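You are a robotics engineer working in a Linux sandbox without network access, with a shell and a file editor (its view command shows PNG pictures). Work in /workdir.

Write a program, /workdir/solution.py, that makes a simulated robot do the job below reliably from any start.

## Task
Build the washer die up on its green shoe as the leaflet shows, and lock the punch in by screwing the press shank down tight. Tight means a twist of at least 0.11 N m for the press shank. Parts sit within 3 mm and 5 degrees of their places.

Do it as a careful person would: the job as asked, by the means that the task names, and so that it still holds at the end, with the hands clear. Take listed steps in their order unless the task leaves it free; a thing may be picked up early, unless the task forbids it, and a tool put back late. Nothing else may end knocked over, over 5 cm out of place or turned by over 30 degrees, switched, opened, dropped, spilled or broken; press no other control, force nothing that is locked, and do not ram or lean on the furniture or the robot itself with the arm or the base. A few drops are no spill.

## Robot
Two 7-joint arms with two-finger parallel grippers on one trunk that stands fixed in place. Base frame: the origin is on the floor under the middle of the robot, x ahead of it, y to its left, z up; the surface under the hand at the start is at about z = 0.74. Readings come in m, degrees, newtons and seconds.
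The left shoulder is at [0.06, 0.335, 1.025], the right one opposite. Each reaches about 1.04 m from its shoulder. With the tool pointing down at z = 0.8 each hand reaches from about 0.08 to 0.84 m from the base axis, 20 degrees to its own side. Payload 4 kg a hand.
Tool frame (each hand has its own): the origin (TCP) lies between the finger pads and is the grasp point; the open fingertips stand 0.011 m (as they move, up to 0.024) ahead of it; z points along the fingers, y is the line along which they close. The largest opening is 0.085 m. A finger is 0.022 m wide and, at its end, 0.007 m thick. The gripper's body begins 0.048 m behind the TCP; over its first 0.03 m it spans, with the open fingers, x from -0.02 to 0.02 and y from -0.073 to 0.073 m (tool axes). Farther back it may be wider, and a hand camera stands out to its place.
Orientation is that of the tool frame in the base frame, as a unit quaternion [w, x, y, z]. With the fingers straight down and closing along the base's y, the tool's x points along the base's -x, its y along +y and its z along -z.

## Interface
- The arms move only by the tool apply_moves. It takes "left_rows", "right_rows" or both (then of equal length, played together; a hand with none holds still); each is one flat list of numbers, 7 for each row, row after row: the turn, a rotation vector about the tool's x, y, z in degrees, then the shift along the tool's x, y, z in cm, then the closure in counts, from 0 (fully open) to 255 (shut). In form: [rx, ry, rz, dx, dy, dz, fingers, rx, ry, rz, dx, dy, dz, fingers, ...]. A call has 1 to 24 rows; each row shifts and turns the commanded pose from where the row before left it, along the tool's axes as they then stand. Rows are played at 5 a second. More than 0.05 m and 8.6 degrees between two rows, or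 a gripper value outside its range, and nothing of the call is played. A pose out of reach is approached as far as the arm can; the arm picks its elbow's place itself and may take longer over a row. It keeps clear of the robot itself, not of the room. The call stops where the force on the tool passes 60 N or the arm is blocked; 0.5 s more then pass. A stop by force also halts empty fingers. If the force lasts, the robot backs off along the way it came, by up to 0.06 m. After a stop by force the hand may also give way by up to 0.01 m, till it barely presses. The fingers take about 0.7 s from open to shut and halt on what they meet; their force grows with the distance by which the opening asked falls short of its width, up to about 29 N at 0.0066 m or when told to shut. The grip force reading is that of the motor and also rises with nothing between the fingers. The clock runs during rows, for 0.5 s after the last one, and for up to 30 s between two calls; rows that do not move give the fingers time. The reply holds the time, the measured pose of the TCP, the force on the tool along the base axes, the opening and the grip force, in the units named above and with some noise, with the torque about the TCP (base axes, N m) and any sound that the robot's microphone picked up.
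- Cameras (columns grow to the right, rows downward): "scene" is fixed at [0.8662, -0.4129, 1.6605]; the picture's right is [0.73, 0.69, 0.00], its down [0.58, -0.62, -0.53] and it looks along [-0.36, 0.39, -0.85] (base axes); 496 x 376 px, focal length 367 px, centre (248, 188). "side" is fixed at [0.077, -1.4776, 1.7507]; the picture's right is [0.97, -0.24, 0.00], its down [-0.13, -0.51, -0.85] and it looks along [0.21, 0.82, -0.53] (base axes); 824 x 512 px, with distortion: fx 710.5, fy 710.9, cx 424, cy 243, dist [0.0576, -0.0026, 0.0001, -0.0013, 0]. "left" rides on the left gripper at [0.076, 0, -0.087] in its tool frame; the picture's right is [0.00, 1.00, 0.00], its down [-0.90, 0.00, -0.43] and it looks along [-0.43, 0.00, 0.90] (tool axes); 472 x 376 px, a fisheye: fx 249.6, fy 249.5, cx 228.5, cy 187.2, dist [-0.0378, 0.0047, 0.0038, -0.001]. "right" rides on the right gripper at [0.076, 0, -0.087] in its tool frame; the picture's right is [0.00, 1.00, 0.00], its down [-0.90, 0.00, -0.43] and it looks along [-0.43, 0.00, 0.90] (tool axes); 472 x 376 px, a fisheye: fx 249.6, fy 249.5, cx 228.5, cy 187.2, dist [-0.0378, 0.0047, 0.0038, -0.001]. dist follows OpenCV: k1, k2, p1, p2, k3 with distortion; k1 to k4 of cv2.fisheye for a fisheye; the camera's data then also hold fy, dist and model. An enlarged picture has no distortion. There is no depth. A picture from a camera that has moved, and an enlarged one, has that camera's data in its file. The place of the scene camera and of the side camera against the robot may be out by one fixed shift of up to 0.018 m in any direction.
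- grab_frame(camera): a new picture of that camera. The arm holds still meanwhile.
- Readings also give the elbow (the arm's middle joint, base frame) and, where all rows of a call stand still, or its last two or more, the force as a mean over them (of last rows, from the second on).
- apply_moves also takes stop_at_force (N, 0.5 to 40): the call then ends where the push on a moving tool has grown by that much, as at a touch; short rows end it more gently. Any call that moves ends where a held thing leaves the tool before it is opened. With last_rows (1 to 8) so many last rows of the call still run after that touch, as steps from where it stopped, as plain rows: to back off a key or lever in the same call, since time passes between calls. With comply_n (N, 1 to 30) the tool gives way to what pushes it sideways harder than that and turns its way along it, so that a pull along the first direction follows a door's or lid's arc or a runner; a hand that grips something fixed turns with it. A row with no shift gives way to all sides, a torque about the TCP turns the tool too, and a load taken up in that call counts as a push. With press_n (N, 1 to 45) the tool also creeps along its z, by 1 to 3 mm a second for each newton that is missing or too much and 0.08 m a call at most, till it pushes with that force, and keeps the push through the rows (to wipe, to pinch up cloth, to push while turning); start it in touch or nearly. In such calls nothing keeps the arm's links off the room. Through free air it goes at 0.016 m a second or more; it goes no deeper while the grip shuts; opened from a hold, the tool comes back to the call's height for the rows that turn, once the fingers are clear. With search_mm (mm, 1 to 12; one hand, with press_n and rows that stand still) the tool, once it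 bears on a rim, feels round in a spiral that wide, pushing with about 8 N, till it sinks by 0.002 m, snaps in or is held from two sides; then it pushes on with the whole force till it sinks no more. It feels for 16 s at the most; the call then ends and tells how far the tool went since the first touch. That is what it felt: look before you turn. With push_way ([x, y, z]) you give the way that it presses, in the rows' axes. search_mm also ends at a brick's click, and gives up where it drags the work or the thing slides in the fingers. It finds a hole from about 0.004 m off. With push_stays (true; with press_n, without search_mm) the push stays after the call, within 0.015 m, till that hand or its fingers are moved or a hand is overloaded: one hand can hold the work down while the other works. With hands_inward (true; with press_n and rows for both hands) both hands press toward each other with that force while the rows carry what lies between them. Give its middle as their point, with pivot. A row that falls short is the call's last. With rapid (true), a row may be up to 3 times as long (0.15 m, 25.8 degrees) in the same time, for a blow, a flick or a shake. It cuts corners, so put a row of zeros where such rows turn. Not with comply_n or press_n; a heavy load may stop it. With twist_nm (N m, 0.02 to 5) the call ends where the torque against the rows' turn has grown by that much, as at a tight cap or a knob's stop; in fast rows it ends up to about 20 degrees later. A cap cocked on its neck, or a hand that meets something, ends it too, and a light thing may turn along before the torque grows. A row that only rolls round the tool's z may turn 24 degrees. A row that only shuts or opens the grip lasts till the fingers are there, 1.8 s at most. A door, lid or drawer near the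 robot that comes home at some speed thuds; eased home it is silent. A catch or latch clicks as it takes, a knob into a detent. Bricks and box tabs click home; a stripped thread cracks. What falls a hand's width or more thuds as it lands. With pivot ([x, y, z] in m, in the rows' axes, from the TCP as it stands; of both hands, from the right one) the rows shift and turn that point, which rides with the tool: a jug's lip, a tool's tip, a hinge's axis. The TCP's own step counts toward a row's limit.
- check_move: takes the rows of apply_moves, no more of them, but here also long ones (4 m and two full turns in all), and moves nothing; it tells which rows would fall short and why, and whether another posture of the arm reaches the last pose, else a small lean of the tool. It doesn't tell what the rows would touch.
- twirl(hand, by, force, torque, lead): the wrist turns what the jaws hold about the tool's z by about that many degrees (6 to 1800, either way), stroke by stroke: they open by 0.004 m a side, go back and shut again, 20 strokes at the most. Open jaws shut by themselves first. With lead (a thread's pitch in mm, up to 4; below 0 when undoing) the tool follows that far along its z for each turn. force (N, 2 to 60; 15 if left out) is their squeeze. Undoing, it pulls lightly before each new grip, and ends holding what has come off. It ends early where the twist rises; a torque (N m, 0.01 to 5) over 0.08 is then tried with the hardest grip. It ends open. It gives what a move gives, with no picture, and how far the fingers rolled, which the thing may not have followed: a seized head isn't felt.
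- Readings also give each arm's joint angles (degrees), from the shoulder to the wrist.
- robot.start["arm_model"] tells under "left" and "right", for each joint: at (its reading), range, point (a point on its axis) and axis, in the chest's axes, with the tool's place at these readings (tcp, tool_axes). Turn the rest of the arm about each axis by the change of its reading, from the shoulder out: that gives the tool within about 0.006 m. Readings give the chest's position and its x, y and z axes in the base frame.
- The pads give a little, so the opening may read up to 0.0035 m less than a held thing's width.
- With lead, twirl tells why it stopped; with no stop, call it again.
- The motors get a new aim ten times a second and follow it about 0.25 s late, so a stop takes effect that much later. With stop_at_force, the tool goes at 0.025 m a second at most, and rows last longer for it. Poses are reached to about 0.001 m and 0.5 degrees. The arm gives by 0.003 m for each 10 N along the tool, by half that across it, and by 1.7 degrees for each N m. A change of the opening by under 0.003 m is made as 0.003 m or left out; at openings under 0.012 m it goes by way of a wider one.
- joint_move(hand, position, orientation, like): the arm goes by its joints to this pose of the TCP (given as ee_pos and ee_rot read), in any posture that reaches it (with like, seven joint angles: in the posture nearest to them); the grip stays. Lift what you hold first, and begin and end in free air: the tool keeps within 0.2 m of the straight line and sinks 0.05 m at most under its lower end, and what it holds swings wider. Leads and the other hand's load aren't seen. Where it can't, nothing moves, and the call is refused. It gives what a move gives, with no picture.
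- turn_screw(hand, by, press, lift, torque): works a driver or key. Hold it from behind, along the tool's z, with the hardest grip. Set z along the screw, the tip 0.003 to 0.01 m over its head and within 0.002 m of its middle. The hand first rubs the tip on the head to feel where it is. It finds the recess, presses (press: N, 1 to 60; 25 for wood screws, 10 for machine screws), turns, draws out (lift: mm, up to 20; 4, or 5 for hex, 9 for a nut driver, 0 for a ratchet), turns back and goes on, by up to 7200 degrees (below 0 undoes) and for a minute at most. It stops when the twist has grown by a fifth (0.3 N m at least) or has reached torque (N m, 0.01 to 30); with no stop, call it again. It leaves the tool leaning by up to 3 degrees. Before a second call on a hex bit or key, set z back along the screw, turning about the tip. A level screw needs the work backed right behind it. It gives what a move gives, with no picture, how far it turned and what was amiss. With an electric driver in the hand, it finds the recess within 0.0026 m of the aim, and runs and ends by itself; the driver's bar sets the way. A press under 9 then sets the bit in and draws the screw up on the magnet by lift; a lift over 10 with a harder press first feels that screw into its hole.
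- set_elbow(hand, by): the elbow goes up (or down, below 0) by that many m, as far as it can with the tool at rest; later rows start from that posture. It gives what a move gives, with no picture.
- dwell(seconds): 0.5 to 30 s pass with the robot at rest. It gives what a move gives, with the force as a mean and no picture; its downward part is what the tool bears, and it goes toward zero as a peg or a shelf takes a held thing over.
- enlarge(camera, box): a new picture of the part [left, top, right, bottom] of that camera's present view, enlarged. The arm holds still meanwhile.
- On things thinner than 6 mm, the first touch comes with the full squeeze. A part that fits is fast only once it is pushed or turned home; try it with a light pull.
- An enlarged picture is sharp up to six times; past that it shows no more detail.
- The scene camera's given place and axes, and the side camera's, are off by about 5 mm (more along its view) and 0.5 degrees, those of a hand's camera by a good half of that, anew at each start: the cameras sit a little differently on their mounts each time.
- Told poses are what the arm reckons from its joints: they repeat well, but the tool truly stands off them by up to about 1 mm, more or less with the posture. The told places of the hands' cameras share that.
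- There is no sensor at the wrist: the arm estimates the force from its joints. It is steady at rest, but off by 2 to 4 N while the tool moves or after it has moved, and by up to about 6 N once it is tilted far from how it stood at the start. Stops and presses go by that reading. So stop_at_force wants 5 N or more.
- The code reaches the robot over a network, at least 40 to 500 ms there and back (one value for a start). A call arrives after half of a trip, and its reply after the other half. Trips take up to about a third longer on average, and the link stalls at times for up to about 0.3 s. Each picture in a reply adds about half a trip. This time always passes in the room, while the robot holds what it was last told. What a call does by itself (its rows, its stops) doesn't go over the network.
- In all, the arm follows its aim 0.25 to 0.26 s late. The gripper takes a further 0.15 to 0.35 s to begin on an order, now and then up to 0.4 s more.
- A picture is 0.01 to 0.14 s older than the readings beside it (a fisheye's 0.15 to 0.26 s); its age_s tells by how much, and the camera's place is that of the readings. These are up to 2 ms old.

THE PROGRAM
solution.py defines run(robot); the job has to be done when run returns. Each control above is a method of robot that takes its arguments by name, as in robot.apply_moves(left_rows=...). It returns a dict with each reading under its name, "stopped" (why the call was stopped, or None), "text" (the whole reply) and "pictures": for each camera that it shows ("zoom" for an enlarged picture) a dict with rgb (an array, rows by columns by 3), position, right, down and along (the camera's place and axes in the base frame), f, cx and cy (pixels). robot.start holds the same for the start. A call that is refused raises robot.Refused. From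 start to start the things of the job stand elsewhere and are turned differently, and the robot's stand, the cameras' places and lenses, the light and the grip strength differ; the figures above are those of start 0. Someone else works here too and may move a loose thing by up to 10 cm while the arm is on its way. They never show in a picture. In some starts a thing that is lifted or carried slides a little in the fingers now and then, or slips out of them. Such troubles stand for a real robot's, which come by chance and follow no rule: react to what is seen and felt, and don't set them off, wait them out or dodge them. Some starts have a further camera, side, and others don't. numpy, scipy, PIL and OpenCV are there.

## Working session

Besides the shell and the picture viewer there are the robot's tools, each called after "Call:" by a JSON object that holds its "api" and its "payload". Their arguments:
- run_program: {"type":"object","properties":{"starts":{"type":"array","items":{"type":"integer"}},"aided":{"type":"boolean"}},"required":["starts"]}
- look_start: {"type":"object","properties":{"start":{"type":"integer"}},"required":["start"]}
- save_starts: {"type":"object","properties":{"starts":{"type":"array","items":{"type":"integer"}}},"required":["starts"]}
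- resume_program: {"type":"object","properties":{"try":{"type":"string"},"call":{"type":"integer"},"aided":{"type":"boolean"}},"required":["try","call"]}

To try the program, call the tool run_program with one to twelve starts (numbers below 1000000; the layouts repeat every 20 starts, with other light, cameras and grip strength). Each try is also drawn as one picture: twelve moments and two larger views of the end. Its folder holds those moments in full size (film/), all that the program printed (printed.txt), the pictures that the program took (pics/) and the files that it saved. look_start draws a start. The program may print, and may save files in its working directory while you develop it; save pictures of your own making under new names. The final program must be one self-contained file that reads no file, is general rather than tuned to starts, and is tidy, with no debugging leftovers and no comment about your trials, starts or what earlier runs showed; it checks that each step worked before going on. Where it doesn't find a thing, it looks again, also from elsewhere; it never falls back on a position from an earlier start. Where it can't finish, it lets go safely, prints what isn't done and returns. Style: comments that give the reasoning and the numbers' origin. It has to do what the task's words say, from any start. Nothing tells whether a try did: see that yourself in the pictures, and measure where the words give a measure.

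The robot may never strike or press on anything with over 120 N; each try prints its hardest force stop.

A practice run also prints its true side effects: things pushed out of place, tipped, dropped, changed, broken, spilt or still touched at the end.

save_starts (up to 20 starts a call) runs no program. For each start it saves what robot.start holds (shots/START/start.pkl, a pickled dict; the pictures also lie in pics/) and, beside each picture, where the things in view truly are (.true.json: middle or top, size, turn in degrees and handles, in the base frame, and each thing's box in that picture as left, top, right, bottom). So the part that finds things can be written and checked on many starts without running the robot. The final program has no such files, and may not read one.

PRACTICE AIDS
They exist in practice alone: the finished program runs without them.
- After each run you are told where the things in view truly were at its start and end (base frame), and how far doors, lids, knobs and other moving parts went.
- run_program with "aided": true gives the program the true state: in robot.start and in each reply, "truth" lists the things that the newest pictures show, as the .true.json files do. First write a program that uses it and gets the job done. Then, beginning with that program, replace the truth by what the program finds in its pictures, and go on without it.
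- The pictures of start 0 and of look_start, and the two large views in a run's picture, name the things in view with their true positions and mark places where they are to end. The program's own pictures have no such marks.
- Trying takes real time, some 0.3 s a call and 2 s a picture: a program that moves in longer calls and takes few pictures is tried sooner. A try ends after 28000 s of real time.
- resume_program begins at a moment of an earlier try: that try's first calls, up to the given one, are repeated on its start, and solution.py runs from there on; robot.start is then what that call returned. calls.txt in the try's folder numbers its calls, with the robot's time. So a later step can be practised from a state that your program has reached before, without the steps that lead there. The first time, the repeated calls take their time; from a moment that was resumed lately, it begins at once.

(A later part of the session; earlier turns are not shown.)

```bash
cd /workdir && cat src/d_search.py src/e_arm.py
```

```text
# ---------------------------------------------------------------- finding things

REACHABLE = (150, 900, -650, 650)       # x0, x1, y0, y1 of what the two hands can reach
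FLAT = [5, 5, 1, 0.01, 0.01, 4]         # how far a first match of something lying flat may be out

# The share of an outline that close pictures bear out: some 0.6 for a part, 0.4 for bright steel lying down.
# False matches get up to 0.4 from two pictures and 0.25 from four.
SURE, LIKELY, DOUBTFUL = 0.45, 0.32, 0.18


def colour_mask(rgb, colour):
    """Where a picture may show that colour. The limits are wide, as the cameras' casts differ."""
    r, g, b = np.moveaxis(rgb + 4, -1, 0)
    if colour == "red":
        return (r > 1.55 * g) & (r > 1.3 * b) & (b > 0.72 * g)
    if colour == "green":
        return (g > 1.04 * r) & (g > 0.85 * b)
    if colour == "blue":
        return (b > 1.4 * r) & (b > 1.15 * g)
    if colour == "wood":
        return (r > 0.95 * g) & (r > 1.06 * b) & (g > b) & (r < 1.55 * g)
    if colour == "black":
        return ((g < 135) & (b > 0.88 * r) & (g < 1.3 * r) & (b < 1.7 * r)) | (g < 40)
    return ~(colour_mask(rgb, "red") | colour_mask(rgb, "blue") & (r < 0.6 * b))


class EdgeMap:
    """A picture's sharp edges, blurred to about grain mm, less those that known things account for."""

    def __init__(self, view, grain, colour, known, table):
        self.view, self.T = view, view.T
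        self.scale = min(1.0, 1.5 * (self.T[2, 3] - TABLE_Z) / view.f / grain)
        small = cv2.resize(view.rgb, None, fx=self.scale, fy=self.scale, interpolation=cv2.INTER_AREA)
        small = small.astype(np.float32)
        slopes = []
        for blur in (0.7, 2.2):
            soft = cv2.GaussianBlur(small, (0, 0), blur)
            slopes.append((cv2.Sobel(soft, -1, 1, 0) + 1j * cv2.Sobel(soft, -1, 0, 1)) / 8)
        fine, coarse = ((np.abs(s) ** 2).mean(2) for s in slopes)
        # Shadows and glare are as steep at the coarse scale as at the fine one; things' edges are not.
        strength = np.maximum(fine - 1.3 * coarse, 0) / (fine + 3.5 ** 2)
        # Squaring doubles the angle, so that an edge counts the same whichever side is the brighter.
        way = (slopes[0] ** 2).mean(2) / (fine + 1e-6) * strength
        rows, columns = (np.indices(fine.shape) + 0.5) / self.scale - 0.5
        spots = view.on_table(np.dstack([columns, rows]))
        free = ((spots > table[::2]) & (spots < table[1::2])).all(-1).astype(np.uint8)
        for thing in known + view.screens:
            self.blank(free, thing, known)
        field = cv2.GaussianBlur(np.dstack([way.real, way.imag]).astype(np.float32) * free[..., None], (0, 0), 0.9)
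        self.field = np.dstack([1.8 * field, free.astype(np.float32)])
        gate = colour_mask(cv2.GaussianBlur(small, (0, 0), 0.7), colour)
        if colour in ("steel", "black"):
            # These have no colour of their own to go by, so an edge has to be within 8 mm as well.
            near = 2 * int(12 / grain) + 1
            gate &= cv2.dilate((np.linalg.norm(field, axis=2) > 0.2).astype(np.uint8), np.ones((near, near))) > 0
        self.gate = np.dstack([gate & (free > 0), np.ones_like(free)]).astype(np.float32)

    def blank(self, free, thing, known):
        shape = thing.shape
        solids = [lattice(*box) for box in shape.boxes[:1 if shape is LEAFLET else None]] or [shape.points]
        if shape in FLAT_TOPPED:        # something may lie on these, so only their own edges go
            points, _ = self.view.outline(shape, thing.T, [k for k in known if k is not thing])
            for pixel in self.pixels(points, np.zeros((1, 3)))[0] if len(points) else ():
                cv2.circle(free, np.round(pixel).astype(int), 2, 0, -1)
            solids = solids[2:] if shape is SHOE else []
        for corners in solids:
            pixels = self.pixels(apply(thing.T, corners), np.zeros((1, 3)))[0]
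            hull = cv2.convexHull(np.clip(pixels, -9999, 9999).round().astype(np.int32))
            cv2.fillConvexPoly(free, hull, 0)
            cv2.polylines(free, [hull], True, 0, 3)

    def pixels(self, points, shifts):
        """Where the points fall in this map, for each of the shifts."""
        v = (shifts @ self.T[:3, :3]).astype(np.float32).T[:, :, None] \
            + apply(inverse(self.T), points).astype(np.float32).T[:, None]
        zoom = np.float32(self.view.f * self.scale) / np.maximum(v[2], 1)
        c = ((self.view.c + 0.5) * self.scale - 0.5).astype(np.float32)
        return np.dstack([v[0] * zoom + c[0], v[1] * zoom + c[1]])

    def colour_votes(self, points, shifts):
        return cv2.remap(self.gate, self.pixels(points, shifts), None, cv2.INTER_NEAREST).sum(1)

    def edge_votes(self, shape, T, shifts):
        """For each shift of the pose T: how much of the outline has an edge, and how much is in view."""
        points, tangents = shape.outline(apply(inverse(T), self.T[:3, 3]))
        pick = np.linspace(0, len(points) - 1, 80).astype(int)
        points, tangents = apply(T, points[pick]), tangents[pick] @ T[:3, :3].T
        along = unit(self.view.project(points + 0.1 * tangents)[0] - self.view.project(points)[0])
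        wanted = -(along @ [1, 1j]) ** 2
        found = cv2.remap(self.field, self.pixels(points, shifts), None, cv2.INTER_LINEAR)
        return np.c_[found[..., 0] @ wanted.real + found[..., 1] @ wanted.imag, found[..., 2].sum(1)] / 80


def resting(shape, tilts, spacing, floors=(0,), rolls=(0,)):
    """Poses at x = y = 0 with the lowest point on each floor, some spacing mm apart at the shape's ends."""
    rests = []
    for tilt, roll in itertools.product(tilts, rolls):
        lever = shape.radius * (abs(np.sin(np.radians(tilt))) if shape in LYING else 1)
        span = 180 if shape in (SHOE, STRIPPER, PLATE) or (shape in REVERSIBLE and tilt == 90) else 360
        for yaw in np.linspace(0, span, max(1, int(np.radians(span) * lever / spacing)), endpoint=False):
            R = turn(EZ, yaw) @ turn(EY, tilt) @ turn(EX, roll)
            middle = R @ shape.middle
            rests += [pose(R, [-middle[0], -middle[1], TABLE_Z + floor - (shape.points @ R[2]).min()])
                      for floor in floors]
    return rests


def ground(things, places):
    """How far over the table the flat tops of things stand at these places."""
    heights = np.zeros(len(places))
    for thing in things:
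        if thing.axis[2] > 0.99:
            at = apply(inverse(thing.T), places)[:, :2]
            for box in thing.shape.boxes:
                over = ((at > box[:2, 0]) & (at < box[:2, 1])).all(1)
                heights = np.maximum(heights, over * (thing.T[2, 3] + box[2, 1] - TABLE_Z))
    return heights


def search(shape, rests, area, views, grain, known=(), supports=(), table=REACHABLE, keep=5, apart=15, on_top=False):
    """The best matches of a shape, in any of the poses rests, within area (x0, x1, y0, y1).

    Over supports the poses are raised to their tops. The matches' outlines lie apart mm apart at least.
    With on_top it may lie over the known things, so the edges where these stand count as well.
    """
    maps = [EdgeMap(view, grain, shape.colour, [] if on_top else list(known), table) for view in views]
    height = np.mean([apply(T, shape.swatch)[:, 2].mean() for T in rests])
    # The outline is worked out once a tile, as it changes little within one.
    xs, ys = (np.arange(lo, hi + 1e-6, grain) for lo, hi in (area[:2], area[2:]))
    hits = []
    for tile_x, tile_y in itertools.product(*(np.array_split(v, -(-len(v) // 32)) for v in (xs, ys))):
        centre = np.array([tile_x.mean(), tile_y.mean(), 0])
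        places = lattice(tile_x, tile_y, [0])
        shifts = places - centre + np.outer(ground(supports, places + TABLE_Z * EZ), EZ)
        glance = lattice(*[np.linspace(-1, 1, 3) * 0.6 * shape.radius] * 2, [height]) + centre
        votes = np.array([m.colour_votes(glance, shifts[::3]).sum(0) for m in maps])
        near = [maps[k] for k in np.argsort(-votes[:, 1])[:3] if votes[k, 1] > 0]
        if votes[:, 0].sum() < 3:
            continue
        for rest in rests:
            T = shifted(rest, centre)
            right, seen = sum(m.colour_votes(apply(T, shape.swatch), shifts) for m in near).T
            likely = shifts[(right >= 0.55 * seen) & (seen >= 0.5 * len(shape.swatch))]
            if len(likely):
                edges, in_view = sum(m.edge_votes(shape, T, likely) for m in near).T
                marks = edges / (in_view + 0.4)         # a glimpse counts for less than a full view
                for _ in range(3):
                    k = marks.argmax()
                    hits.append(Thing(shape, shifted(T, likely[k]), marks[k]))
                    marks[np.linalg.norm(likely - likely[k], axis=1) < apart] = -1
    best = []
    for hit in sorted(hits, key=lambda h: -h.score)[:100 * keep]:
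        if len(best) < keep and hit.score > 0 and all(hit.differs(other) > apart for other in best):
            best += [hit] * bool(shape not in LYING or hit.overlap(known) < 7)
    return best


def table_area(shoe, views, known):
    """The table as x0, x1, y0, y1: in front and at the sides it ends at the first long straight edge."""
    maps = [EdgeMap(view, 3, "steel", known, np.add(REACHABLE, (-20, 20, -20, 20))) for view in views]
    area, distances = list(REACHABLE), np.arange(160, 700, 2)
    for k, way in ((0, -EX), (2, -EY), (3, EY)):
        line = Shape("edge", lines=[(-200 * np.cross(way, EZ), 200 * np.cross(way, EZ))])
        edges, in_view = sum(m.edge_votes(line, pose(p=shoe.T[:3, 3]), np.outer(distances, way)) for m in maps).T
        share = edges / (in_view + 0.4)
        for distance in distances[share > max(0.18, 0.6 * share.max())][:1]:
            area[k] = (shoe.T[:3, 3] + (distance - 4) * way)[k // 2]
    return tuple(area)


def around(point, reach):
    return point[0] - reach, point[0] + reach, point[1] - reach, point[1] + reach


def overview_matches(shape, views, known, table, leaning=False):
    """Where on the table a thing may be, best first, going by pictures from high up.

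    It is taken to rest level, or else to be leaning on something.
    """
    supports = [thing for thing in known if thing.shape in FLAT_TOPPED and not leaning]
    if shape in LYING:
        tilts = [45, 60, 75] if leaning else [0] + [40] * (shape is RING)
        tilts += [180 - tilt for tilt in tilts if shape not in REVERSIBLE] + [LYING[shape]] * (not leaning)
        hits = search(shape, resting(shape, tilts, 5), table, views, 3, known, supports, table, keep=12, apart=10)
        # Pillars and the punch come in a holder's sockets, 30 mm deep; these rank with a good hit (0.6).
        sockets = [Thing(shape, holder.T @ pose(p=(x, y, holder.shape.height - 30)), 0.6)
                   for holder in supports if holder.shape is HOLDER_OF.get(shape) for x, y, _ in holder.shape.bores]
        hits += [hit for hit in sockets if hit.overlap(known) < 7]
        fits = [fit(shape, hit.T, views, [4, 4, 3, 8, 8, 8], known, (2.5, 2, 1.5)) for hit in hits]
        # The search passes over the edges of known things and the fit is the finer, so both have a say.
        for hit, thing in zip(hits, fits):
            thing.score = np.sqrt(thing.score * hit.score)
    elif leaning:
        rests = resting(shape, (-50, -30, -10, 10, 30, 50), 8, (0, 25, 50, 75, 100)) + resting(shape, [0], 8, rolls=[90])
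        hits = search(shape, rests, table, views, 5, known, table=table, keep=12, apart=8, on_top=True)
        fits = [fit(shape, hit.T, views, [5, 5, 8, 10, 10, 5], known, (6, 4, 3, 2)) for hit in hits]
        fits = [thing for thing in fits if thing.overlap(known) < 7]
    else:
        grain = np.clip(shape.radius / 21, 3, 6)
        rests = resting(shape, [0], 1.6 * grain, (0, 23) if shape in (PLATE, STRIPPER) else (0,))
        in_sight = np.add(REACHABLE, (0, 150, 0, 0))
        if shape is LEAFLET:        # it faces the robot and leans back, so its middle may be out of reach
            rests = [pose(turn(EZ, yaw) @ turn(EX, -LEAFLET_LEAN), TABLE_Z * EZ) for yaw in range(-136, -43, 2)]
            table = in_sight
        hits = search(shape, rests, table, views, grain, known, table=in_sight, keep=6, apart=8)
        fits = [fit(shape, hit.T, views, FLAT, known, (6, 4, 3, 4, 3, 2)) for hit in hits]
    matches = []
    for thing in sorted(fits, key=lambda t: -t.score):
        if all(np.linalg.norm((thing.centre - other.centre)[:2]) > 20 for other in matches):
            matches.append(thing)
    return matches


def coloured(thing, points, views, others):
    """The share of some points of a thing that show in its colour; None if they are all out of sight."""
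    points = apply(thing.T, points)
    colours = np.vstack([view.sample(view.project(points)[0])[view.shows(points, others)] for view in views])
    return colour_mask(colours, thing.shape.colour).mean() if len(colours) else None


def credit(thing, views, known):
    """How well close pictures bear a match out, from 0 to 1.

    A false match often suits one picture, so two at least have to agree. It may also have
    the wrong colour, or stick in something else whose edges it has borrowed.
    """
    shape = thing.shape
    marks = [agreement(shape, thing.T, [view], known) for view in views if view.shows(thing.points(), known).sum() > 60]
    marks += [0.2] * (2 - len(marks))
    shares = [coloured(thing, shape.swatch, views, known)]
    if shape is PLATE:
        # Its outline is much alike either way up, but round the hole it is bare steel above and blue below.
        above, below = (coloured(thing, circle(9.5, z), views, known + [thing]) for z in (shape.height, 0))
        shares += [None if above is None else (1 - above) ** 2, None if below is None else below ** 2]
    colour = min([1] + [share / 0.4 for share in shares if share is not None])
    return np.prod(marks) ** (1 / len(marks)) * colour * np.clip((7 - thing.overlap(known)) / 4, 0, 1)


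def neighbours(thing):
    """Poses a few mm from a thing's: shifted across, shifted along, and swung about either end."""
    shape, across = thing.shape, [EX, EY, unit(EX + EY), unit(EX - EY)]
    moves = [pose(p=by * way) for way in across for by in (-5, -2.5, 2.5, 5)]
    moves += [pose(p=by * EZ) for by in (-15, -9, -4, 4, 9, 15)]
    moves += [pose(turn(way, by * 140 / shape.radius), end * EZ) @ pose(p=-end * EZ)
              for way in across for by in (-1, 1) for end in (0, shape.height)]
    return [thing.T @ move for move in moves]


def close_match(guesses, views, known):
    """The pose that close pictures bear out best: a guess, or any tilt on any top round about the first."""
    guess, shape = guesses[0], guesses[0].shape

    def settle(T, sigma, reaches):
        thing = fit(shape, T, views, sigma, known, reaches)
        return Thing(shape, thing.T, credit(thing, views, known))

    def best_of(starts, grain):
        # Most parts rest just as a start has it, and holding them to that keeps the fit off false edges.
< truncated lines 259-265 >
... tops = {0, *ground(supports, guess.centre + lattice(*[np.linspace(-1, 1, 5) * (reach + 15)] * 2, [0])).round()}
    # The level poses come first, then those aslant: tilts, rolls, the search's grain in mm, and floors.
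    if shape in LYING:
        step = np.degrees(4 / shape.radius)
        aslant = np.arange(step, 90 if shape in REVERSIBLE else 180, 1.5 * step)
        rounds = [([0, LYING[shape], 180], [0], 2.5, tops), (aslant, [0], 2.5, tops)]
        hanging = ([0, *aslant], [0], 3)
    else:
        rounds = [([0] + [174, 180, 186] * (shape is PLATE), [0], 2.5, tops),      # upside down it rocks on its boss
                  (range(-80, 91, 10), np.arange(0, 180 if shape in REVERSIBLE else 360, 22.5), 5, tops)]
        hanging = (range(-60, 61, 10), [0, -25, 25] + [180] * (shape is PLATE), 5)
    # Last, the part may lie over the things near by, or hang on a pillar at any height.
    near = [thing.points()[:, 2].max() - TABLE_Z for thing in known
            if thing.shape is not LEAFLET and thing.distance(guess.centre * [1, 1, 0] + thing.centre * EZ) < 2 * reach]
    rounds += [(*hanging, np.arange(max(near), -10, -10).clip(0))] if near else []
    if shape is PLATE:
        flip = pose(turn(EY, 180), shape.boxes[0, 2, 1] * EZ)
        guesses = guesses + [Thing(shape, thing.T @ flip) for thing in guesses]
    best = best_of(guesses, 2.5)
    for tilts, rolls, grain, floors in rounds:
        hits = search(shape, resting(shape, tilts, 1.6 * grain, floors, rolls), around(guess.centre, reach), views,
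                      grain, known, keep=10, apart=1.6 * grain, on_top=floors is not tops)
        best = max(best, best_of(hits or guesses, grain), key=lambda thing: thing.score)
        # Glints on steel make edges, too; fresh starts round about get the fit off them.
        for _ in range(4):
            fresh = max([settle(T, [2, 2, 2, 3, 3, 3], (1.4, 1, 0.6)) for T in neighbours(best)], key=lambda t: t.score)
            if fresh.score < best.score + 0.02:
                break
            best = fresh
        if best.score > SURE + 0.05:
            break
    return best


def calibrate(shoe, views):
    """Works out a hand camera's mount error from its pictures of the shoe; gives the shoe as it sees it."""
    mount = views[0].mount
    mount[:] = 0
    # Each picture alone puts the shoe somewhere; a shift of the camera has to account for the differences.
    rests = [pose(turn(EZ, by) @ shoe.T[:3, :3], TABLE_Z * EZ) for by in (-2, -1, 0, 1, 2)]
    rows, seen = [], []
    for view in views:
        for hit in search(SHOE, rests, around(shoe.centre, 20), [view], 2, keep=1):
            ray = hit.centre - view.T[:3, 3]
            rows.append(np.c_[np.eye(2), -(np.eye(3) - np.outer(ray, EZ) / ray[2])[:2] @ view.T[:3, :3]])
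            seen.append(hit.T[:2, 3] - shoe.T[:2, 3])
    # One of the pictures may have misled, so each is left out in turn.
    firsts = [np.zeros(5)]
    for k in range(len(rows)):
        A = np.vstack(rows[:k] + rows[k + 1:] + [np.c_[np.zeros((3, 2)), 0.2 * np.eye(3)]])
        firsts.append(np.linalg.lstsq(A, np.concatenate(seen[:k] + seen[k + 1:] + [np.zeros(3)]), rcond=None)[0])
    results = []
    for first in firsts:
        mount[:] = *first[2:], 0, 0, 0
        start = pose(shoe.T[:3, :3], [*(shoe.T[:2, 3] + first[:2]), TABLE_Z])
        # The told mount is good to about 3 mm and 0.3 degrees, the told height of the hand to under 1 mm.
        found = fit(SHOE, start, views, [10, 10, 0.7, 0.01, 0.01, 5], reaches=(4, 3, 2, 1.4, 1, 0.7, 0.5),
                    mount_sigma=[2, 2, 3.5, 0.3, 0.3, 0.3])
        results.append((found, mount.copy()))
    found, mount[:] = max(results, key=lambda result: result[0].score)
    return found


def match_in_hand(held, tool, view, known):
    """Where a part sits in the fingers now. It may slide and turn between the pads; a round one may also tip."""
    pinch, sigma = pose(p=15 * EZ), [1, 0.7, 2, 2 if held.shape in LYING else 0.3, 3, 0.3]

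    def settle(T, R, shift=(0, 0, 0)):
        start = tool @ pinch @ pose(R, shift) @ inverse(pinch) @ T
        found = fit(held.shape, start, [view], sigma, known, (2, 1.4, 1, 0.7), tool[:3, :3])
        return Thing(held.shape, inverse(tool) @ found.T, found.score)

    def mark(found):
        return found.score - 0.006 * np.linalg.norm(found.points() - held.points(), axis=1).max()

    slides = itertools.product((0, -4, 4), [0], (0, -4, 4, 8, 12))
    fits = [settle(held.T, turn(EY, by), slide) for slide in slides for by in (0, -10, 10)]
    best = sorted(fits, key=mark)[-4:]
    return max(best + [settle(found.T, turn(EX, by)) for found in best for by in (-2.5, 2.5)], key=mark)


def found_again(thing, views, known):
    """The thing as a new survey shows it, or None if it has gone. The parts are better known from close up."""
    small = thing.shape in GRIPS
    sigma, reaches = ([1.5, 1.5, 0.5, 1, 1, 1], (2, 1.5)) if small else (FLAT, (6, 4, 3, 2))
    found = fit(thing.shape, thing.T, views, sigma, known, reaches)
    if found.score > 0.25 and not (small and found.differs(thing) > 6):
        return thing if small else found
# ---------------------------------------------------------------- the arms

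DOWN = np.diag([-1.0, 1.0, -1.0])       # fingers down, hand camera on the robot's side
UPPER_ARM, FOREARM, HAND = 420.8, 314.4, 309.5      # from arm_model: shoulder, elbow, wrist, TCP
OPEN = 85.0
# Either arm at its resting place, elbow up and outward, with each joint well inside its range.
EASY_JOINTS = [-50, 20, -45, 86, 15, 80, 140]

# Boxes round the hand in the tool's axes, measured in pictures: palm, barrel, plug, camera, its module, wrist.
PALM = (-20, 20, -73, 73, -95, -48)
HAND_BODY = Shape("hand", step=20, boxes=[PALM, (-38, 38, -43, 43, -260, -95), (-54, -31, -15, 15, -120, -82),
                                          (37, 97, -14, 14, -125, -83), (33, 76, -46, 46, -167, -137),
                                          (-48, 48, -55, 55, -360, -260)])


def fingertip(gap):
    """How far the fingertips stand ahead of the TCP: the fingers swing on links of 57 mm."""
    return 24.2 - 57.15 + np.sqrt(57.15 ** 2 - (gap / 2 - 5.2) ** 2)


@functools.lru_cache(None)
def fingers(gap):
    """Both fingers (pad, back, knuckle, outer link) at a gap, and the palm."""
    g, t = gap / 2, fingertip(gap)
    one = [(-11, 11, g, g + 7.5, t - 38, t), (-9, 9, g + 7, g + 13, t - 38, t - 6),
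           (-19.5, 19.5, g, g + 20, t - 52, t - 37), (-14, 14, g + 14, g + 32, t - 60, t - 38)]
    return Shape("fingers", step=20, boxes=one + [(*b[:2], -b[3], -b[2], *b[4:]) for b in one] + [PALM])


def facing(yaw=0.0, pitch=0.0):
    """Fingers down, then pitched about the closing line (above 0 raises the camera), then yawed."""
    return turn(EZ, yaw) @ DOWN @ turn(EY, pitch)


def yaw_and_lean(R):
    """Splits a tool's orientation into a yaw with the fingers down, and a lean (a rotation vector) after that."""
    lean = swing(-EZ, R[:, 2])
    return yaw_of(lean.T @ R @ DOWN), Rotation.from_matrix(lean).as_rotvec()


def glide(A, B, yaw, n):
    """n + 1 poses from A to B, yawing by so much. The lean changes evenly, so the wrist goes nearly straight."""
    (start, lean_a), (_, lean_b) = yaw_and_lean(A[:3, :3]), yaw_and_lean(B[:3, :3])
    return np.array([pose(Rotation.from_rotvec(lean_a + t * (lean_b - lean_a)).as_matrix() @ facing(start + t * yaw),
                          A[:3, 3] + t * (B[:3, 3] - A[:3, 3])) for t in np.linspace(0, 1, n + 1)])


def twist_between(A, B):
    return np.degrees(Rotation.from_matrix(A[:3, :3].T @ B[:3, :3]).magnitude())


def ramp(value, easy, limit):
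    """A cost that is nil up to easy, grows to 4 at limit and is infinite past it."""
    t = np.maximum((value - easy) / (limit - easy), 0)
    return np.where(t > 1, np.inf, 4 * t ** 2)


class Arm:
    """One arm with its gripper and its camera. Both arms share one dict of readings."""

    def __init__(self, robot, side, readings):
        self.robot, self.side, self.readings = robot, side, readings
        self.sign = 1 if side == "left" else -1
        self.shoulder = 1000 * np.add(readings["chest position"], readings["arm_model"][side]["point"][1])
        self.home = pose(facing(45 * self.sign), [450, 470 * self.sign, 1060])
        self.closure = 0
        self.mount = np.zeros(6)    # how the camera sits off its told place
        self.offset = np.zeros(3)   # how the hand stands off its told place, as seen at the shoe
        self.lens = readings["pictures"][side]
        self.camera = inverse(self.T) @ View(self.lens, self.mount, self.offset).told
        self.held = None        # the part in the fingers, with its pose in the tool's frame
        self.grasp = None       # how it was taken
        self.barred = []        # poses that proved to be out of reach or blocked

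    def call(self, control, **arguments):
        reply = getattr(self.robot, control)(**arguments)
        self.readings.update(reply)
        return reply

    @property
    def T(self):
        w, x, y, z = self.readings[self.side + "_ee_rot"]
        position = 1000 * np.array(self.readings[self.side + "_ee_pos"]) + self.offset
        return pose(Rotation.from_quat([x, y, z, w]).as_matrix(), position)

    @property
    def gap(self):
        return 1000 * self.readings[self.side + "_finger_gap"]

    @property
    def joints(self):
        return np.array(self.readings[self.side + "_joint angles"])

    @property
    def tangled(self):
        """Whether the arm has strayed from its usual posture: elbow up or outward, wrist bent downward."""
        _, shoulder, swivel, _, forearm, bend, _ = self.joints
        return shoulder < 0 or not -90 < swivel < 35 or abs(forearm) > 90 or bend < 15

    def posture(self, T):
        """For a pose or a stack of them, roughly: the wrist's distance from the shoulder, its bend and its roll."""
        wrist = T[..., :3, 3] - HAND * T[..., :3, 2] - self.shoulder
        far = np.linalg.norm(wrist, axis=-1, keepdims=True)
        along, way = (far ** 2 + UPPER_ARM ** 2 - FOREARM ** 2) / (2 * far), wrist / far
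        up = unit(EZ + [0, 0.4 * self.sign, 0])     # the arm holds its elbow up and a little outward
        out = np.sqrt(np.maximum(UPPER_ARM ** 2 - along ** 2, 0))
        elbow = along * way + out * unit(up - (way @ up)[..., None] * way)
        forearm = np.einsum("...i,...ij->...j", unit(wrist - elbow), T[..., :3, :3])
        return far[..., 0], angle(forearm, EZ), np.degrees(np.arctan2(-forearm[..., 1], forearm[..., 0]))

    def strain(self, T):
        """How awkward each of a stack of poses is; infinite where the arm is unlikely to get there.

        The arm is 735 mm to the wrist, which bends by 117 and rolls by 175 degrees, and flips when straight.
        """
        far, bend, roll = self.posture(T)
        cost = ramp(far, 640, 724) + ramp(far, 340, 260) + ramp(bend, 60, 25) + ramp(bend, 95, 114)
        cost += ramp(np.abs(roll), 110, 168) + ramp(angle(T[:, :3, 2], -EZ), 0, 82)
        for bar in self.barred:
            close = np.linalg.norm(T[:, :3, 3] - bar[:3, 3], axis=1) < 12
            cost[close & (np.linalg.norm(T[:, :3, :3] - bar[:3, :3], axis=(1, 2)) < 0.4)] = np.inf
        return cost

    def route(self, stations, stride=40.0, sweep=8.0):
        """Poses from the present one through the stations, at most stride mm and sweep degrees apart.

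        The hand yaws the long way round where the short one would pass the wrist's end stop.
        """
        poses, roll = [self.T], self.sign * self.joints[6]
        for B in stations:
            A = poses[-1]
            yaw = (yaw_and_lean(B[:3, :3])[0] - yaw_and_lean(A[:3, :3])[0] + 180) % 360 - 180
            rolls = np.unwrap(np.r_[roll, self.posture(glide(A, B, yaw, 8))[2]], period=360)
            roll = rolls[-1]
            if abs(roll) > 185 and abs(roll - rolls[1]) > 5:
                yaw, roll = yaw + 360 * np.sign(roll), roll - 360 * np.sign(roll)
            trial = glide(A, B, yaw, 8)
            degrees = 8 * max(map(twist_between, trial, trial[1:]))
            n = np.ceil(max(np.linalg.norm(B[:3, 3] - A[:3, 3]) / stride, degrees / sweep) - 0.01)
            poses += list(glide(A, B, yaw, int(n))[1:])
        return poses

    def rows(self, poses):
        steps = [inverse(A) @ B for A, B in zip(poses, poses[1:])]
        return [float(x) for S in steps
                for x in (*Rotation.from_matrix(S[:3, :3]).as_rotvec(degrees=True), *S[:3, 3] / 10, self.closure)]

    def play(self, poses, **options):
        """Moves through poses (the first is the present one); gives the reason if that was cut short."""
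        for k in range(0, len(poses) - 1, 24):
            leg = poses[k:k + 25]
            reply = self.call("apply_moves", **{self.side + "_rows": self.rows(leg)}, **options)
            # A push that ends lets the arm spring back by some mm, and small errors of angle add up over the way.
            slack = 8 + 0.015 * np.linalg.norm((leg[-1] - poses[0])[:3, 3])
            short = np.linalg.norm((leg[-1] - self.T)[:3, 3]) > slack or twist_between(leg[-1], self.T) > 4
            if reply["stopped"] or short:
                return reply["stopped"] or "the arm fell short"

    def go(self, *stations, stride=40.0, **options):
        return self.play(self.route(stations, stride), **options)

    def can_reach(self, *stations):
        rows = self.rows(self.route(stations, 400.0, 90.0))
        return not rows or "every row is in reach" in self.robot.check_move(**{self.side + "_rows": rows})["text"]

    def set_gap(self, gap):
        # Measured: the gap falls by 0.334 mm a count.
        self.closure = int(np.clip(round((OPEN - gap) / 0.334), 0, 255))
        self.play([self.T] * 2)

    def enlarge(self, box):
        # The picture is up to 0.26 s older than its pose, and the arm creeps on for about as long.
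        self.call("dwell", seconds=0.6)
        picture = self.robot.enlarge(camera=self.side, box=[int(x) for x in box])["pictures"]["zoom"]
        return View(picture, self.mount, self.offset, [Thing(fingers(round(self.gap)), self.T)])

    def look(self, points, margin):
        """An enlarged picture of the part of the camera's view that holds the points, and margin mm more."""
        v = apply(inverse(self.T @ self.camera), points)
        theta = np.arccos(unit(v)[:, 2])
        f, centre = self.lens["f"], [self.lens["cx"], self.lens["cy"]]
        pixels = unit(v[:, :2]) * (f * theta * (1 + self.lens["dist"][0] * theta ** 2))[:, None] + centre
        size = np.array(self.lens["rgb"].shape[1::-1])
        # A box under 100 pixels shows hardly more detail; one over 240 is too wide for a flat picture.
        half = np.clip(np.ptp(pixels, axis=0).max() / 2 + margin * f / np.linalg.norm(v, axis=1).mean(), 50, 120)
        middle = np.clip((pixels.min(0) + pixels.max(0)) / 2, half, size - half)
        return self.enlarge(np.r_[middle - half, middle + half])
```

```bash
cd /workdir && sed -n 250,270p src/d_search.py; cat src/f_plan.py
```

```text
    """The pose that close pictures bear out best: a guess, or any tilt on any top round about the first."""
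    guess, shape = guesses[0], guesses[0].shape

    def settle(T, sigma, reaches):
        thing = fit(shape, T, views, sigma, known, reaches)
        return Thing(shape, thing.T, credit(thing, views, known))

    def best_of(starts, grain):
        # Most parts rest just as a start has it, and holding them to that keeps the fit off false edges.
        reaches = [reach for reach in (6, 4, 3, 2, 1.4, 1, 0.7, 0.5) if reach <= 1.2 * grain]
        fits = [settle(start.T, sigma, reaches)
                for start in starts for sigma in ([4, 4, 0.7, 0.3, 0.3, 8], [4, 4, 4, 8, 8, 8])]
        return max(fits, key=lambda thing: thing.score)

    reach, supports = max(25, 0.6 * shape.radius), [thing for thing in known if thing.shape in FLAT_TOPPED]
    tops = {0, *ground(supports, guess.centre + lattice(*[np.linspace(-1, 1, 5) * (reach + 15)] * 2, [0])).round()}
    # The level poses come first, then those aslant: tilts, rolls, the search's grain in mm, and floors.
    if shape in LYING:
        step = np.degrees(4 / shape.radius)
        aslant = np.arange(step, 90 if shape in REVERSIBLE else 180, 1.5 * step)
        rounds = [([0, LYING[shape], 180], [0], 2.5, tops), (aslant, [0], 2.5, tops)]
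# ---------------------------------------------------------------- planning

HOVER = 65.0        # a part is approached from this far back along the fingers, after a last look
# Over the table. An empty hand passes above a pillar in its holder (112 mm), wherever that may be by now.
EMPTY_HEIGHT, LOADED_HEIGHT = 125.0, 30.0

Grasp = collections.namedtuple("Grasp", "T width gap pitch cost fits")     # T: the tool in the part's frame
Plan = collections.namedtuple("Plan", "arm grasp pick place final")    # pick, place: the tool's poses


@functools.lru_cache(None)
def hand_points(*gaps):
    """The hand's surface with the fingers at these gaps; a fourth column adds 5 mm to all but the fingers."""
    points = np.vstack([fingers(gap).skin(8) for gap in gaps])
    points = np.vstack([points[points[:, 2] > PALM[5]], HAND_BODY.skin(13)])
    return np.c_[points, 5.0 * (points[:, 2] <= PALM[5])]


def clearances(cloud, poses, things, enough):
    """How near a cloud of points, at any of the poses, comes to each thing (no more than enough is told)."""
    points = np.vstack([apply(T, cloud[:, :3]) for T in poses])
    extra = np.tile(cloud[:, 3], len(poses))
    rooms = []
    for thing in things:
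        corners = apply(thing.T, thing.shape.skin(999))
        near = np.flatnonzero(points[:, 2] < corners[:, 2].max() + enough + 5)
        for k in (0, 1):
            along = points[near, k]
            near = near[(along > corners[:, k].min() - enough - 5) & (along < corners[:, k].max() + enough + 5)]
        rooms.append((thing.distance(points[near]) - extra[near]).min(initial=enough))
    return np.array(rooms + [enough])


def height(cloud, poses):
    """How far the cloud's lowest point stands over the table, for a pose or a stack of them."""
    return (poses[..., 2, :3] @ cloud[:, :3].T - cloud[:, 3]).min(-1) + poses[..., 2, 3] - TABLE_Z


@functools.lru_cache(None)
def grasps(shape):
    """Ways to pinch a part, best first. Pitch 0 is across its width and straight from its top."""
    pinches = [(over, width, facing(0, pitch), pitch, 0)
               for over, width in GRIPS[shape] for pitch in range(-180, 180, 10)]
    if shape in LYING and shape.height < OPEN - 10:      # end to end, for one that lies close along something
        pinches += [(shape.height / 2, shape.height, turn(EX, 90) @ turn(EY, 90), 90, 4)]
    found, (first_over, first_width) = [], GRIPS[shape][0]
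    for (over, width, R, pitch, cost), depth, aside in itertools.product(pinches, (10, 7, 4), (0, -5, 5)):
        # The pinched point lies depth mm up the pads and aside mm off their middle.
        T = pose(R, over * EZ - R @ [aside, 0, fingertip(width) - depth])
        if shape.distance(apply(T, hand_points(width)[:, :3])).min() > -0.5:
            # A part goes into its seat only under a fairly upright hand; a round one also has to be held squarely.
            square = shape not in LYING or (over, aside) == (first_over, 0)
            fits = width == first_width and abs(pitch) <= 30 and square
            cost += ((10 - depth) / 4) ** 2 + abs(aside) / 5
            # The fingers come up to the part 8 mm wide of it a side, or 3.5 mm where there is no room for that.
            found += [Grasp(T, width, min(width + slack, OPEN), pitch, cost + extra, fits)
                      for slack, extra in ((16, 0), (7, 3))]
    return sorted(found, key=lambda grasp: grasp.cost)


def twins(shape, T, either_way_up=False):
    """The poses in which a part fills the same room as at T."""
    R = T[:3, :3]
    if shape in LYING:
        R = R @ turn(EZ, np.degrees(np.arctan2(R[2, 1], R[2, 0])))      # so that y is level in the first
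    poses = [pose(R @ turn(EZ, spin), T[:3, 3]) for spin in np.arange(0, 360, 7.5 if shape in LYING else 180)]
    if either_way_up and shape in REVERSIBLE:
        poses += [P @ pose(turn(EY, 180), shape.height * EZ) for P in poses]
    return np.array(poses)


def easiest(arm, grasp, poses, things, bound):
    """The cheapest of the tool poses for taking or leaving a part, with its cost; None if none is under bound.

    The hand has to get there along its fingers and also from 100 mm above.
    """
    cloud = hand_points(grasp.width, grasp.gap)
    costs = np.maximum(arm.strain(poses), arm.strain(pose(p=100 * EZ) @ poses))
    likely = np.flatnonzero(costs < bound)
    costs[likely] += ramp(height(cloud, poses[likely]), 10, 1.5)
    best = None
    for k in np.argsort(costs):
        if not costs[k] < bound:
            break
        T = poses[k]
        way = [T, shifted(T, -25 * T[:3, 2]), shifted(T, -HOVER * T[:3, 2]), shifted(T, 50 * EZ)]
        cost = costs[k] + ramp(clearances(cloud, way, things, 10), 10, 1.2).sum()
        if cost < bound:
            bound, best = cost, (T, cost)
    return best


def best_plan(arms, part, goals, things, final):
    """The cheapest way for one of the arms to take a part to one of the poses goals, or None."""
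    starts, bound, best = twins(part.shape, part.T, True), 30, None
    for arm, grasp in itertools.product(arms, grasps(part.shape)):
        if final and not grasp.fits:
            continue
        cost = grasp.cost + final * abs(grasp.pitch) / 3
        floor = arm.strain(goals @ grasp.T).min()
        pick = cost + floor < bound and easiest(arm, grasp, starts @ grasp.T, things, bound - cost - floor)
        place = pick and easiest(arm, grasp, goals @ grasp.T, things, bound - cost - pick[1])
        if place:
            bound, best = cost + pick[1] + place[1], Plan(arm, grasp, pick[0], place[0], final)
    return best


def on_edge(part):
    return part.shape not in LYING and abs(part.T[2, 1]) > 0.8


def best_drag(arms, part, things, tried):
    """How to draw a lying part into the open under the shut fingertips: arm, tool pose and shift; or None.

    A plate on its long edge is pushed over instead. The ways tried before are shunned.
    """
    skin, is_round = apply(part.T, part.shape.skin(6)), part.shape in LYING
    length = unit(part.T[:3, 2 * is_round] * [1, 1, 0])
    pulls, stuck = [], max(part.overlap(things), 0) + 1
    # A round part would roll out from under the fingertips, so it only goes lengthwise.
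    bearings = (0, 180) if is_round else (90, 270) if on_edge(part) else range(0, 360, 30)
    for by, far in itertools.product(bearings, [45] if on_edge(part) else (20, 45, 80, 120)):
        way = turn(EZ, by) @ length * far
        if all(Thing(part.shape, shifted(part.T, t * way)).overlap(things) < stuck for t in np.linspace(0.1, 1, 10)):
            middle = (skin[np.linalg.norm(skin - part.centre, axis=1) < 25] + way) * [1, 1, 0] + (TABLE_Z + 5) * EZ
            room = min(thing.distance(middle).min() for thing in things)
            repeats = sum(angle(way, old) < 50 for old in tried)
            pulls.append((far / 40 + 2 * ramp(max(room, 0), 50, 0) + 4 * repeats, way))
    bound, best = 30, None
    pulls = sorted(pulls, key=lambda pull: pull[0])[:8]
    for (cost, way), arm, along, aside in itertools.product(pulls, arms, (0, 0.5), (0, -7, 7)):
        # Pressed ahead of its middle, the part trails straight. The fingertips are 22 mm wide.
        spot = part.centre + along * part.shape.radius * length * (length @ unit(way))
        spot[2] = skin[np.linalg.norm((skin - spot)[:, :2], axis=1) < 12, 2].max() + fingertip(0)
        spot -= on_edge(part) * (28 * unit(way) + 4 * EZ)
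        poses = np.array([pose(facing(yaw), spot + aside * np.cross(length, EZ)) for yaw in range(0, 360, 10)])
        costs = cost + along + abs(aside) / 2 + np.maximum(arm.strain(poses), arm.strain(pose(p=way) @ poses))
        costs[np.abs(poses[:, :3, 0] @ length) * abs(aside) > 2] = np.inf
        for k in np.argsort(costs):
            if not costs[k] < bound:
                break
            path = [shifted(poses[k], t * way + up * EZ) for t in np.linspace(0, 1, 7) for up in (0, 50)]
            total = costs[k] + ramp(clearances(hand_points(0), path, things, 10), 10, 1.2).sum()
            if total < bound:
                bound, best = total, (arm, poses[k], way)
    return best


def viewpoint(arm, thing, things, earlier, turned=False):
    """A tool pose from which the camera sees a thing clearly, at an angle to the views earlier.

    With turned, the hand also stands at another yaw than in those. None if there is no such pose.
    """
    # The thing is to show above the picture's middle, where the fingers are not in the way.
    rays = [turn(EY, across) @ turn(EX, up) @ EZ * far
            for across in (-20, 0, 20) for up in (8, 24) for far in np.array([200, 260, 320]) + thing.shape.radius / 2]
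    sights = apply(arm.camera, rays)
    turns = [facing(yaw, pitch) for yaw in range(0, 360, 20) for pitch in (-40, -20, 0, 15)]
    poses = np.array([pose(R, thing.centre - R @ sight) for R in turns for sight in sights])
    eyes = (poses @ arm.camera)[:, :3, 3]
    costs = arm.strain(poses) + np.linalg.norm(eyes - thing.centre, axis=1) / 60
    costs += np.linalg.norm(poses[:, :3, 3] - arm.T[:3, 3], axis=1) / 600 + angle(poses[:, :3, 0], arm.T[:3, 0]) / 120
    costs += ramp(poses[:, 2, 3] - TABLE_Z, EMPTY_HEIGHT + 30, EMPTY_HEIGHT + 20)
    # A round part's tilt shows only from two sides of its axis, best a quarter turn apart.
    sides = np.cross(unit(eyes - thing.centre), thing.axis)
    costs += (thing.shape in LYING) * ramp(np.linalg.norm(sides, axis=1), 0.6, 0.15).clip(0, 9)
    for view in earlier:
        sight = unit(view.T[:3, 3] - thing.centre)
        costs += ramp(angle(eyes - thing.centre, sight), 50, 10)
        costs += (thing.shape in LYING) * ramp(np.abs(sides @ sight), 0.3, 0.02).clip(0, 9) / len(earlier)
        costs += turned * ramp(angle(poses[:, :3, 1], view.T[:3, 0]), 75, 0).clip(0, 9)
    bound, best = 30, None
    for k in np.argsort(costs)[:150]:
        if not costs[k] < bound:
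            break
        points = apply(thing.T, thing.shape.outline(apply(inverse(thing.T), eyes[k]))[0][::4])
        hidden = np.any([other.hides(eyes[k], points, -0.7) for other in things], 0).mean()
        cost = costs[k] + 8 * hidden
        if cost < bound and clearances(hand_points(OPEN), [poses[k]], things, 20).min() >= 20:
            bound, best = cost, poses[k]
    return best
```

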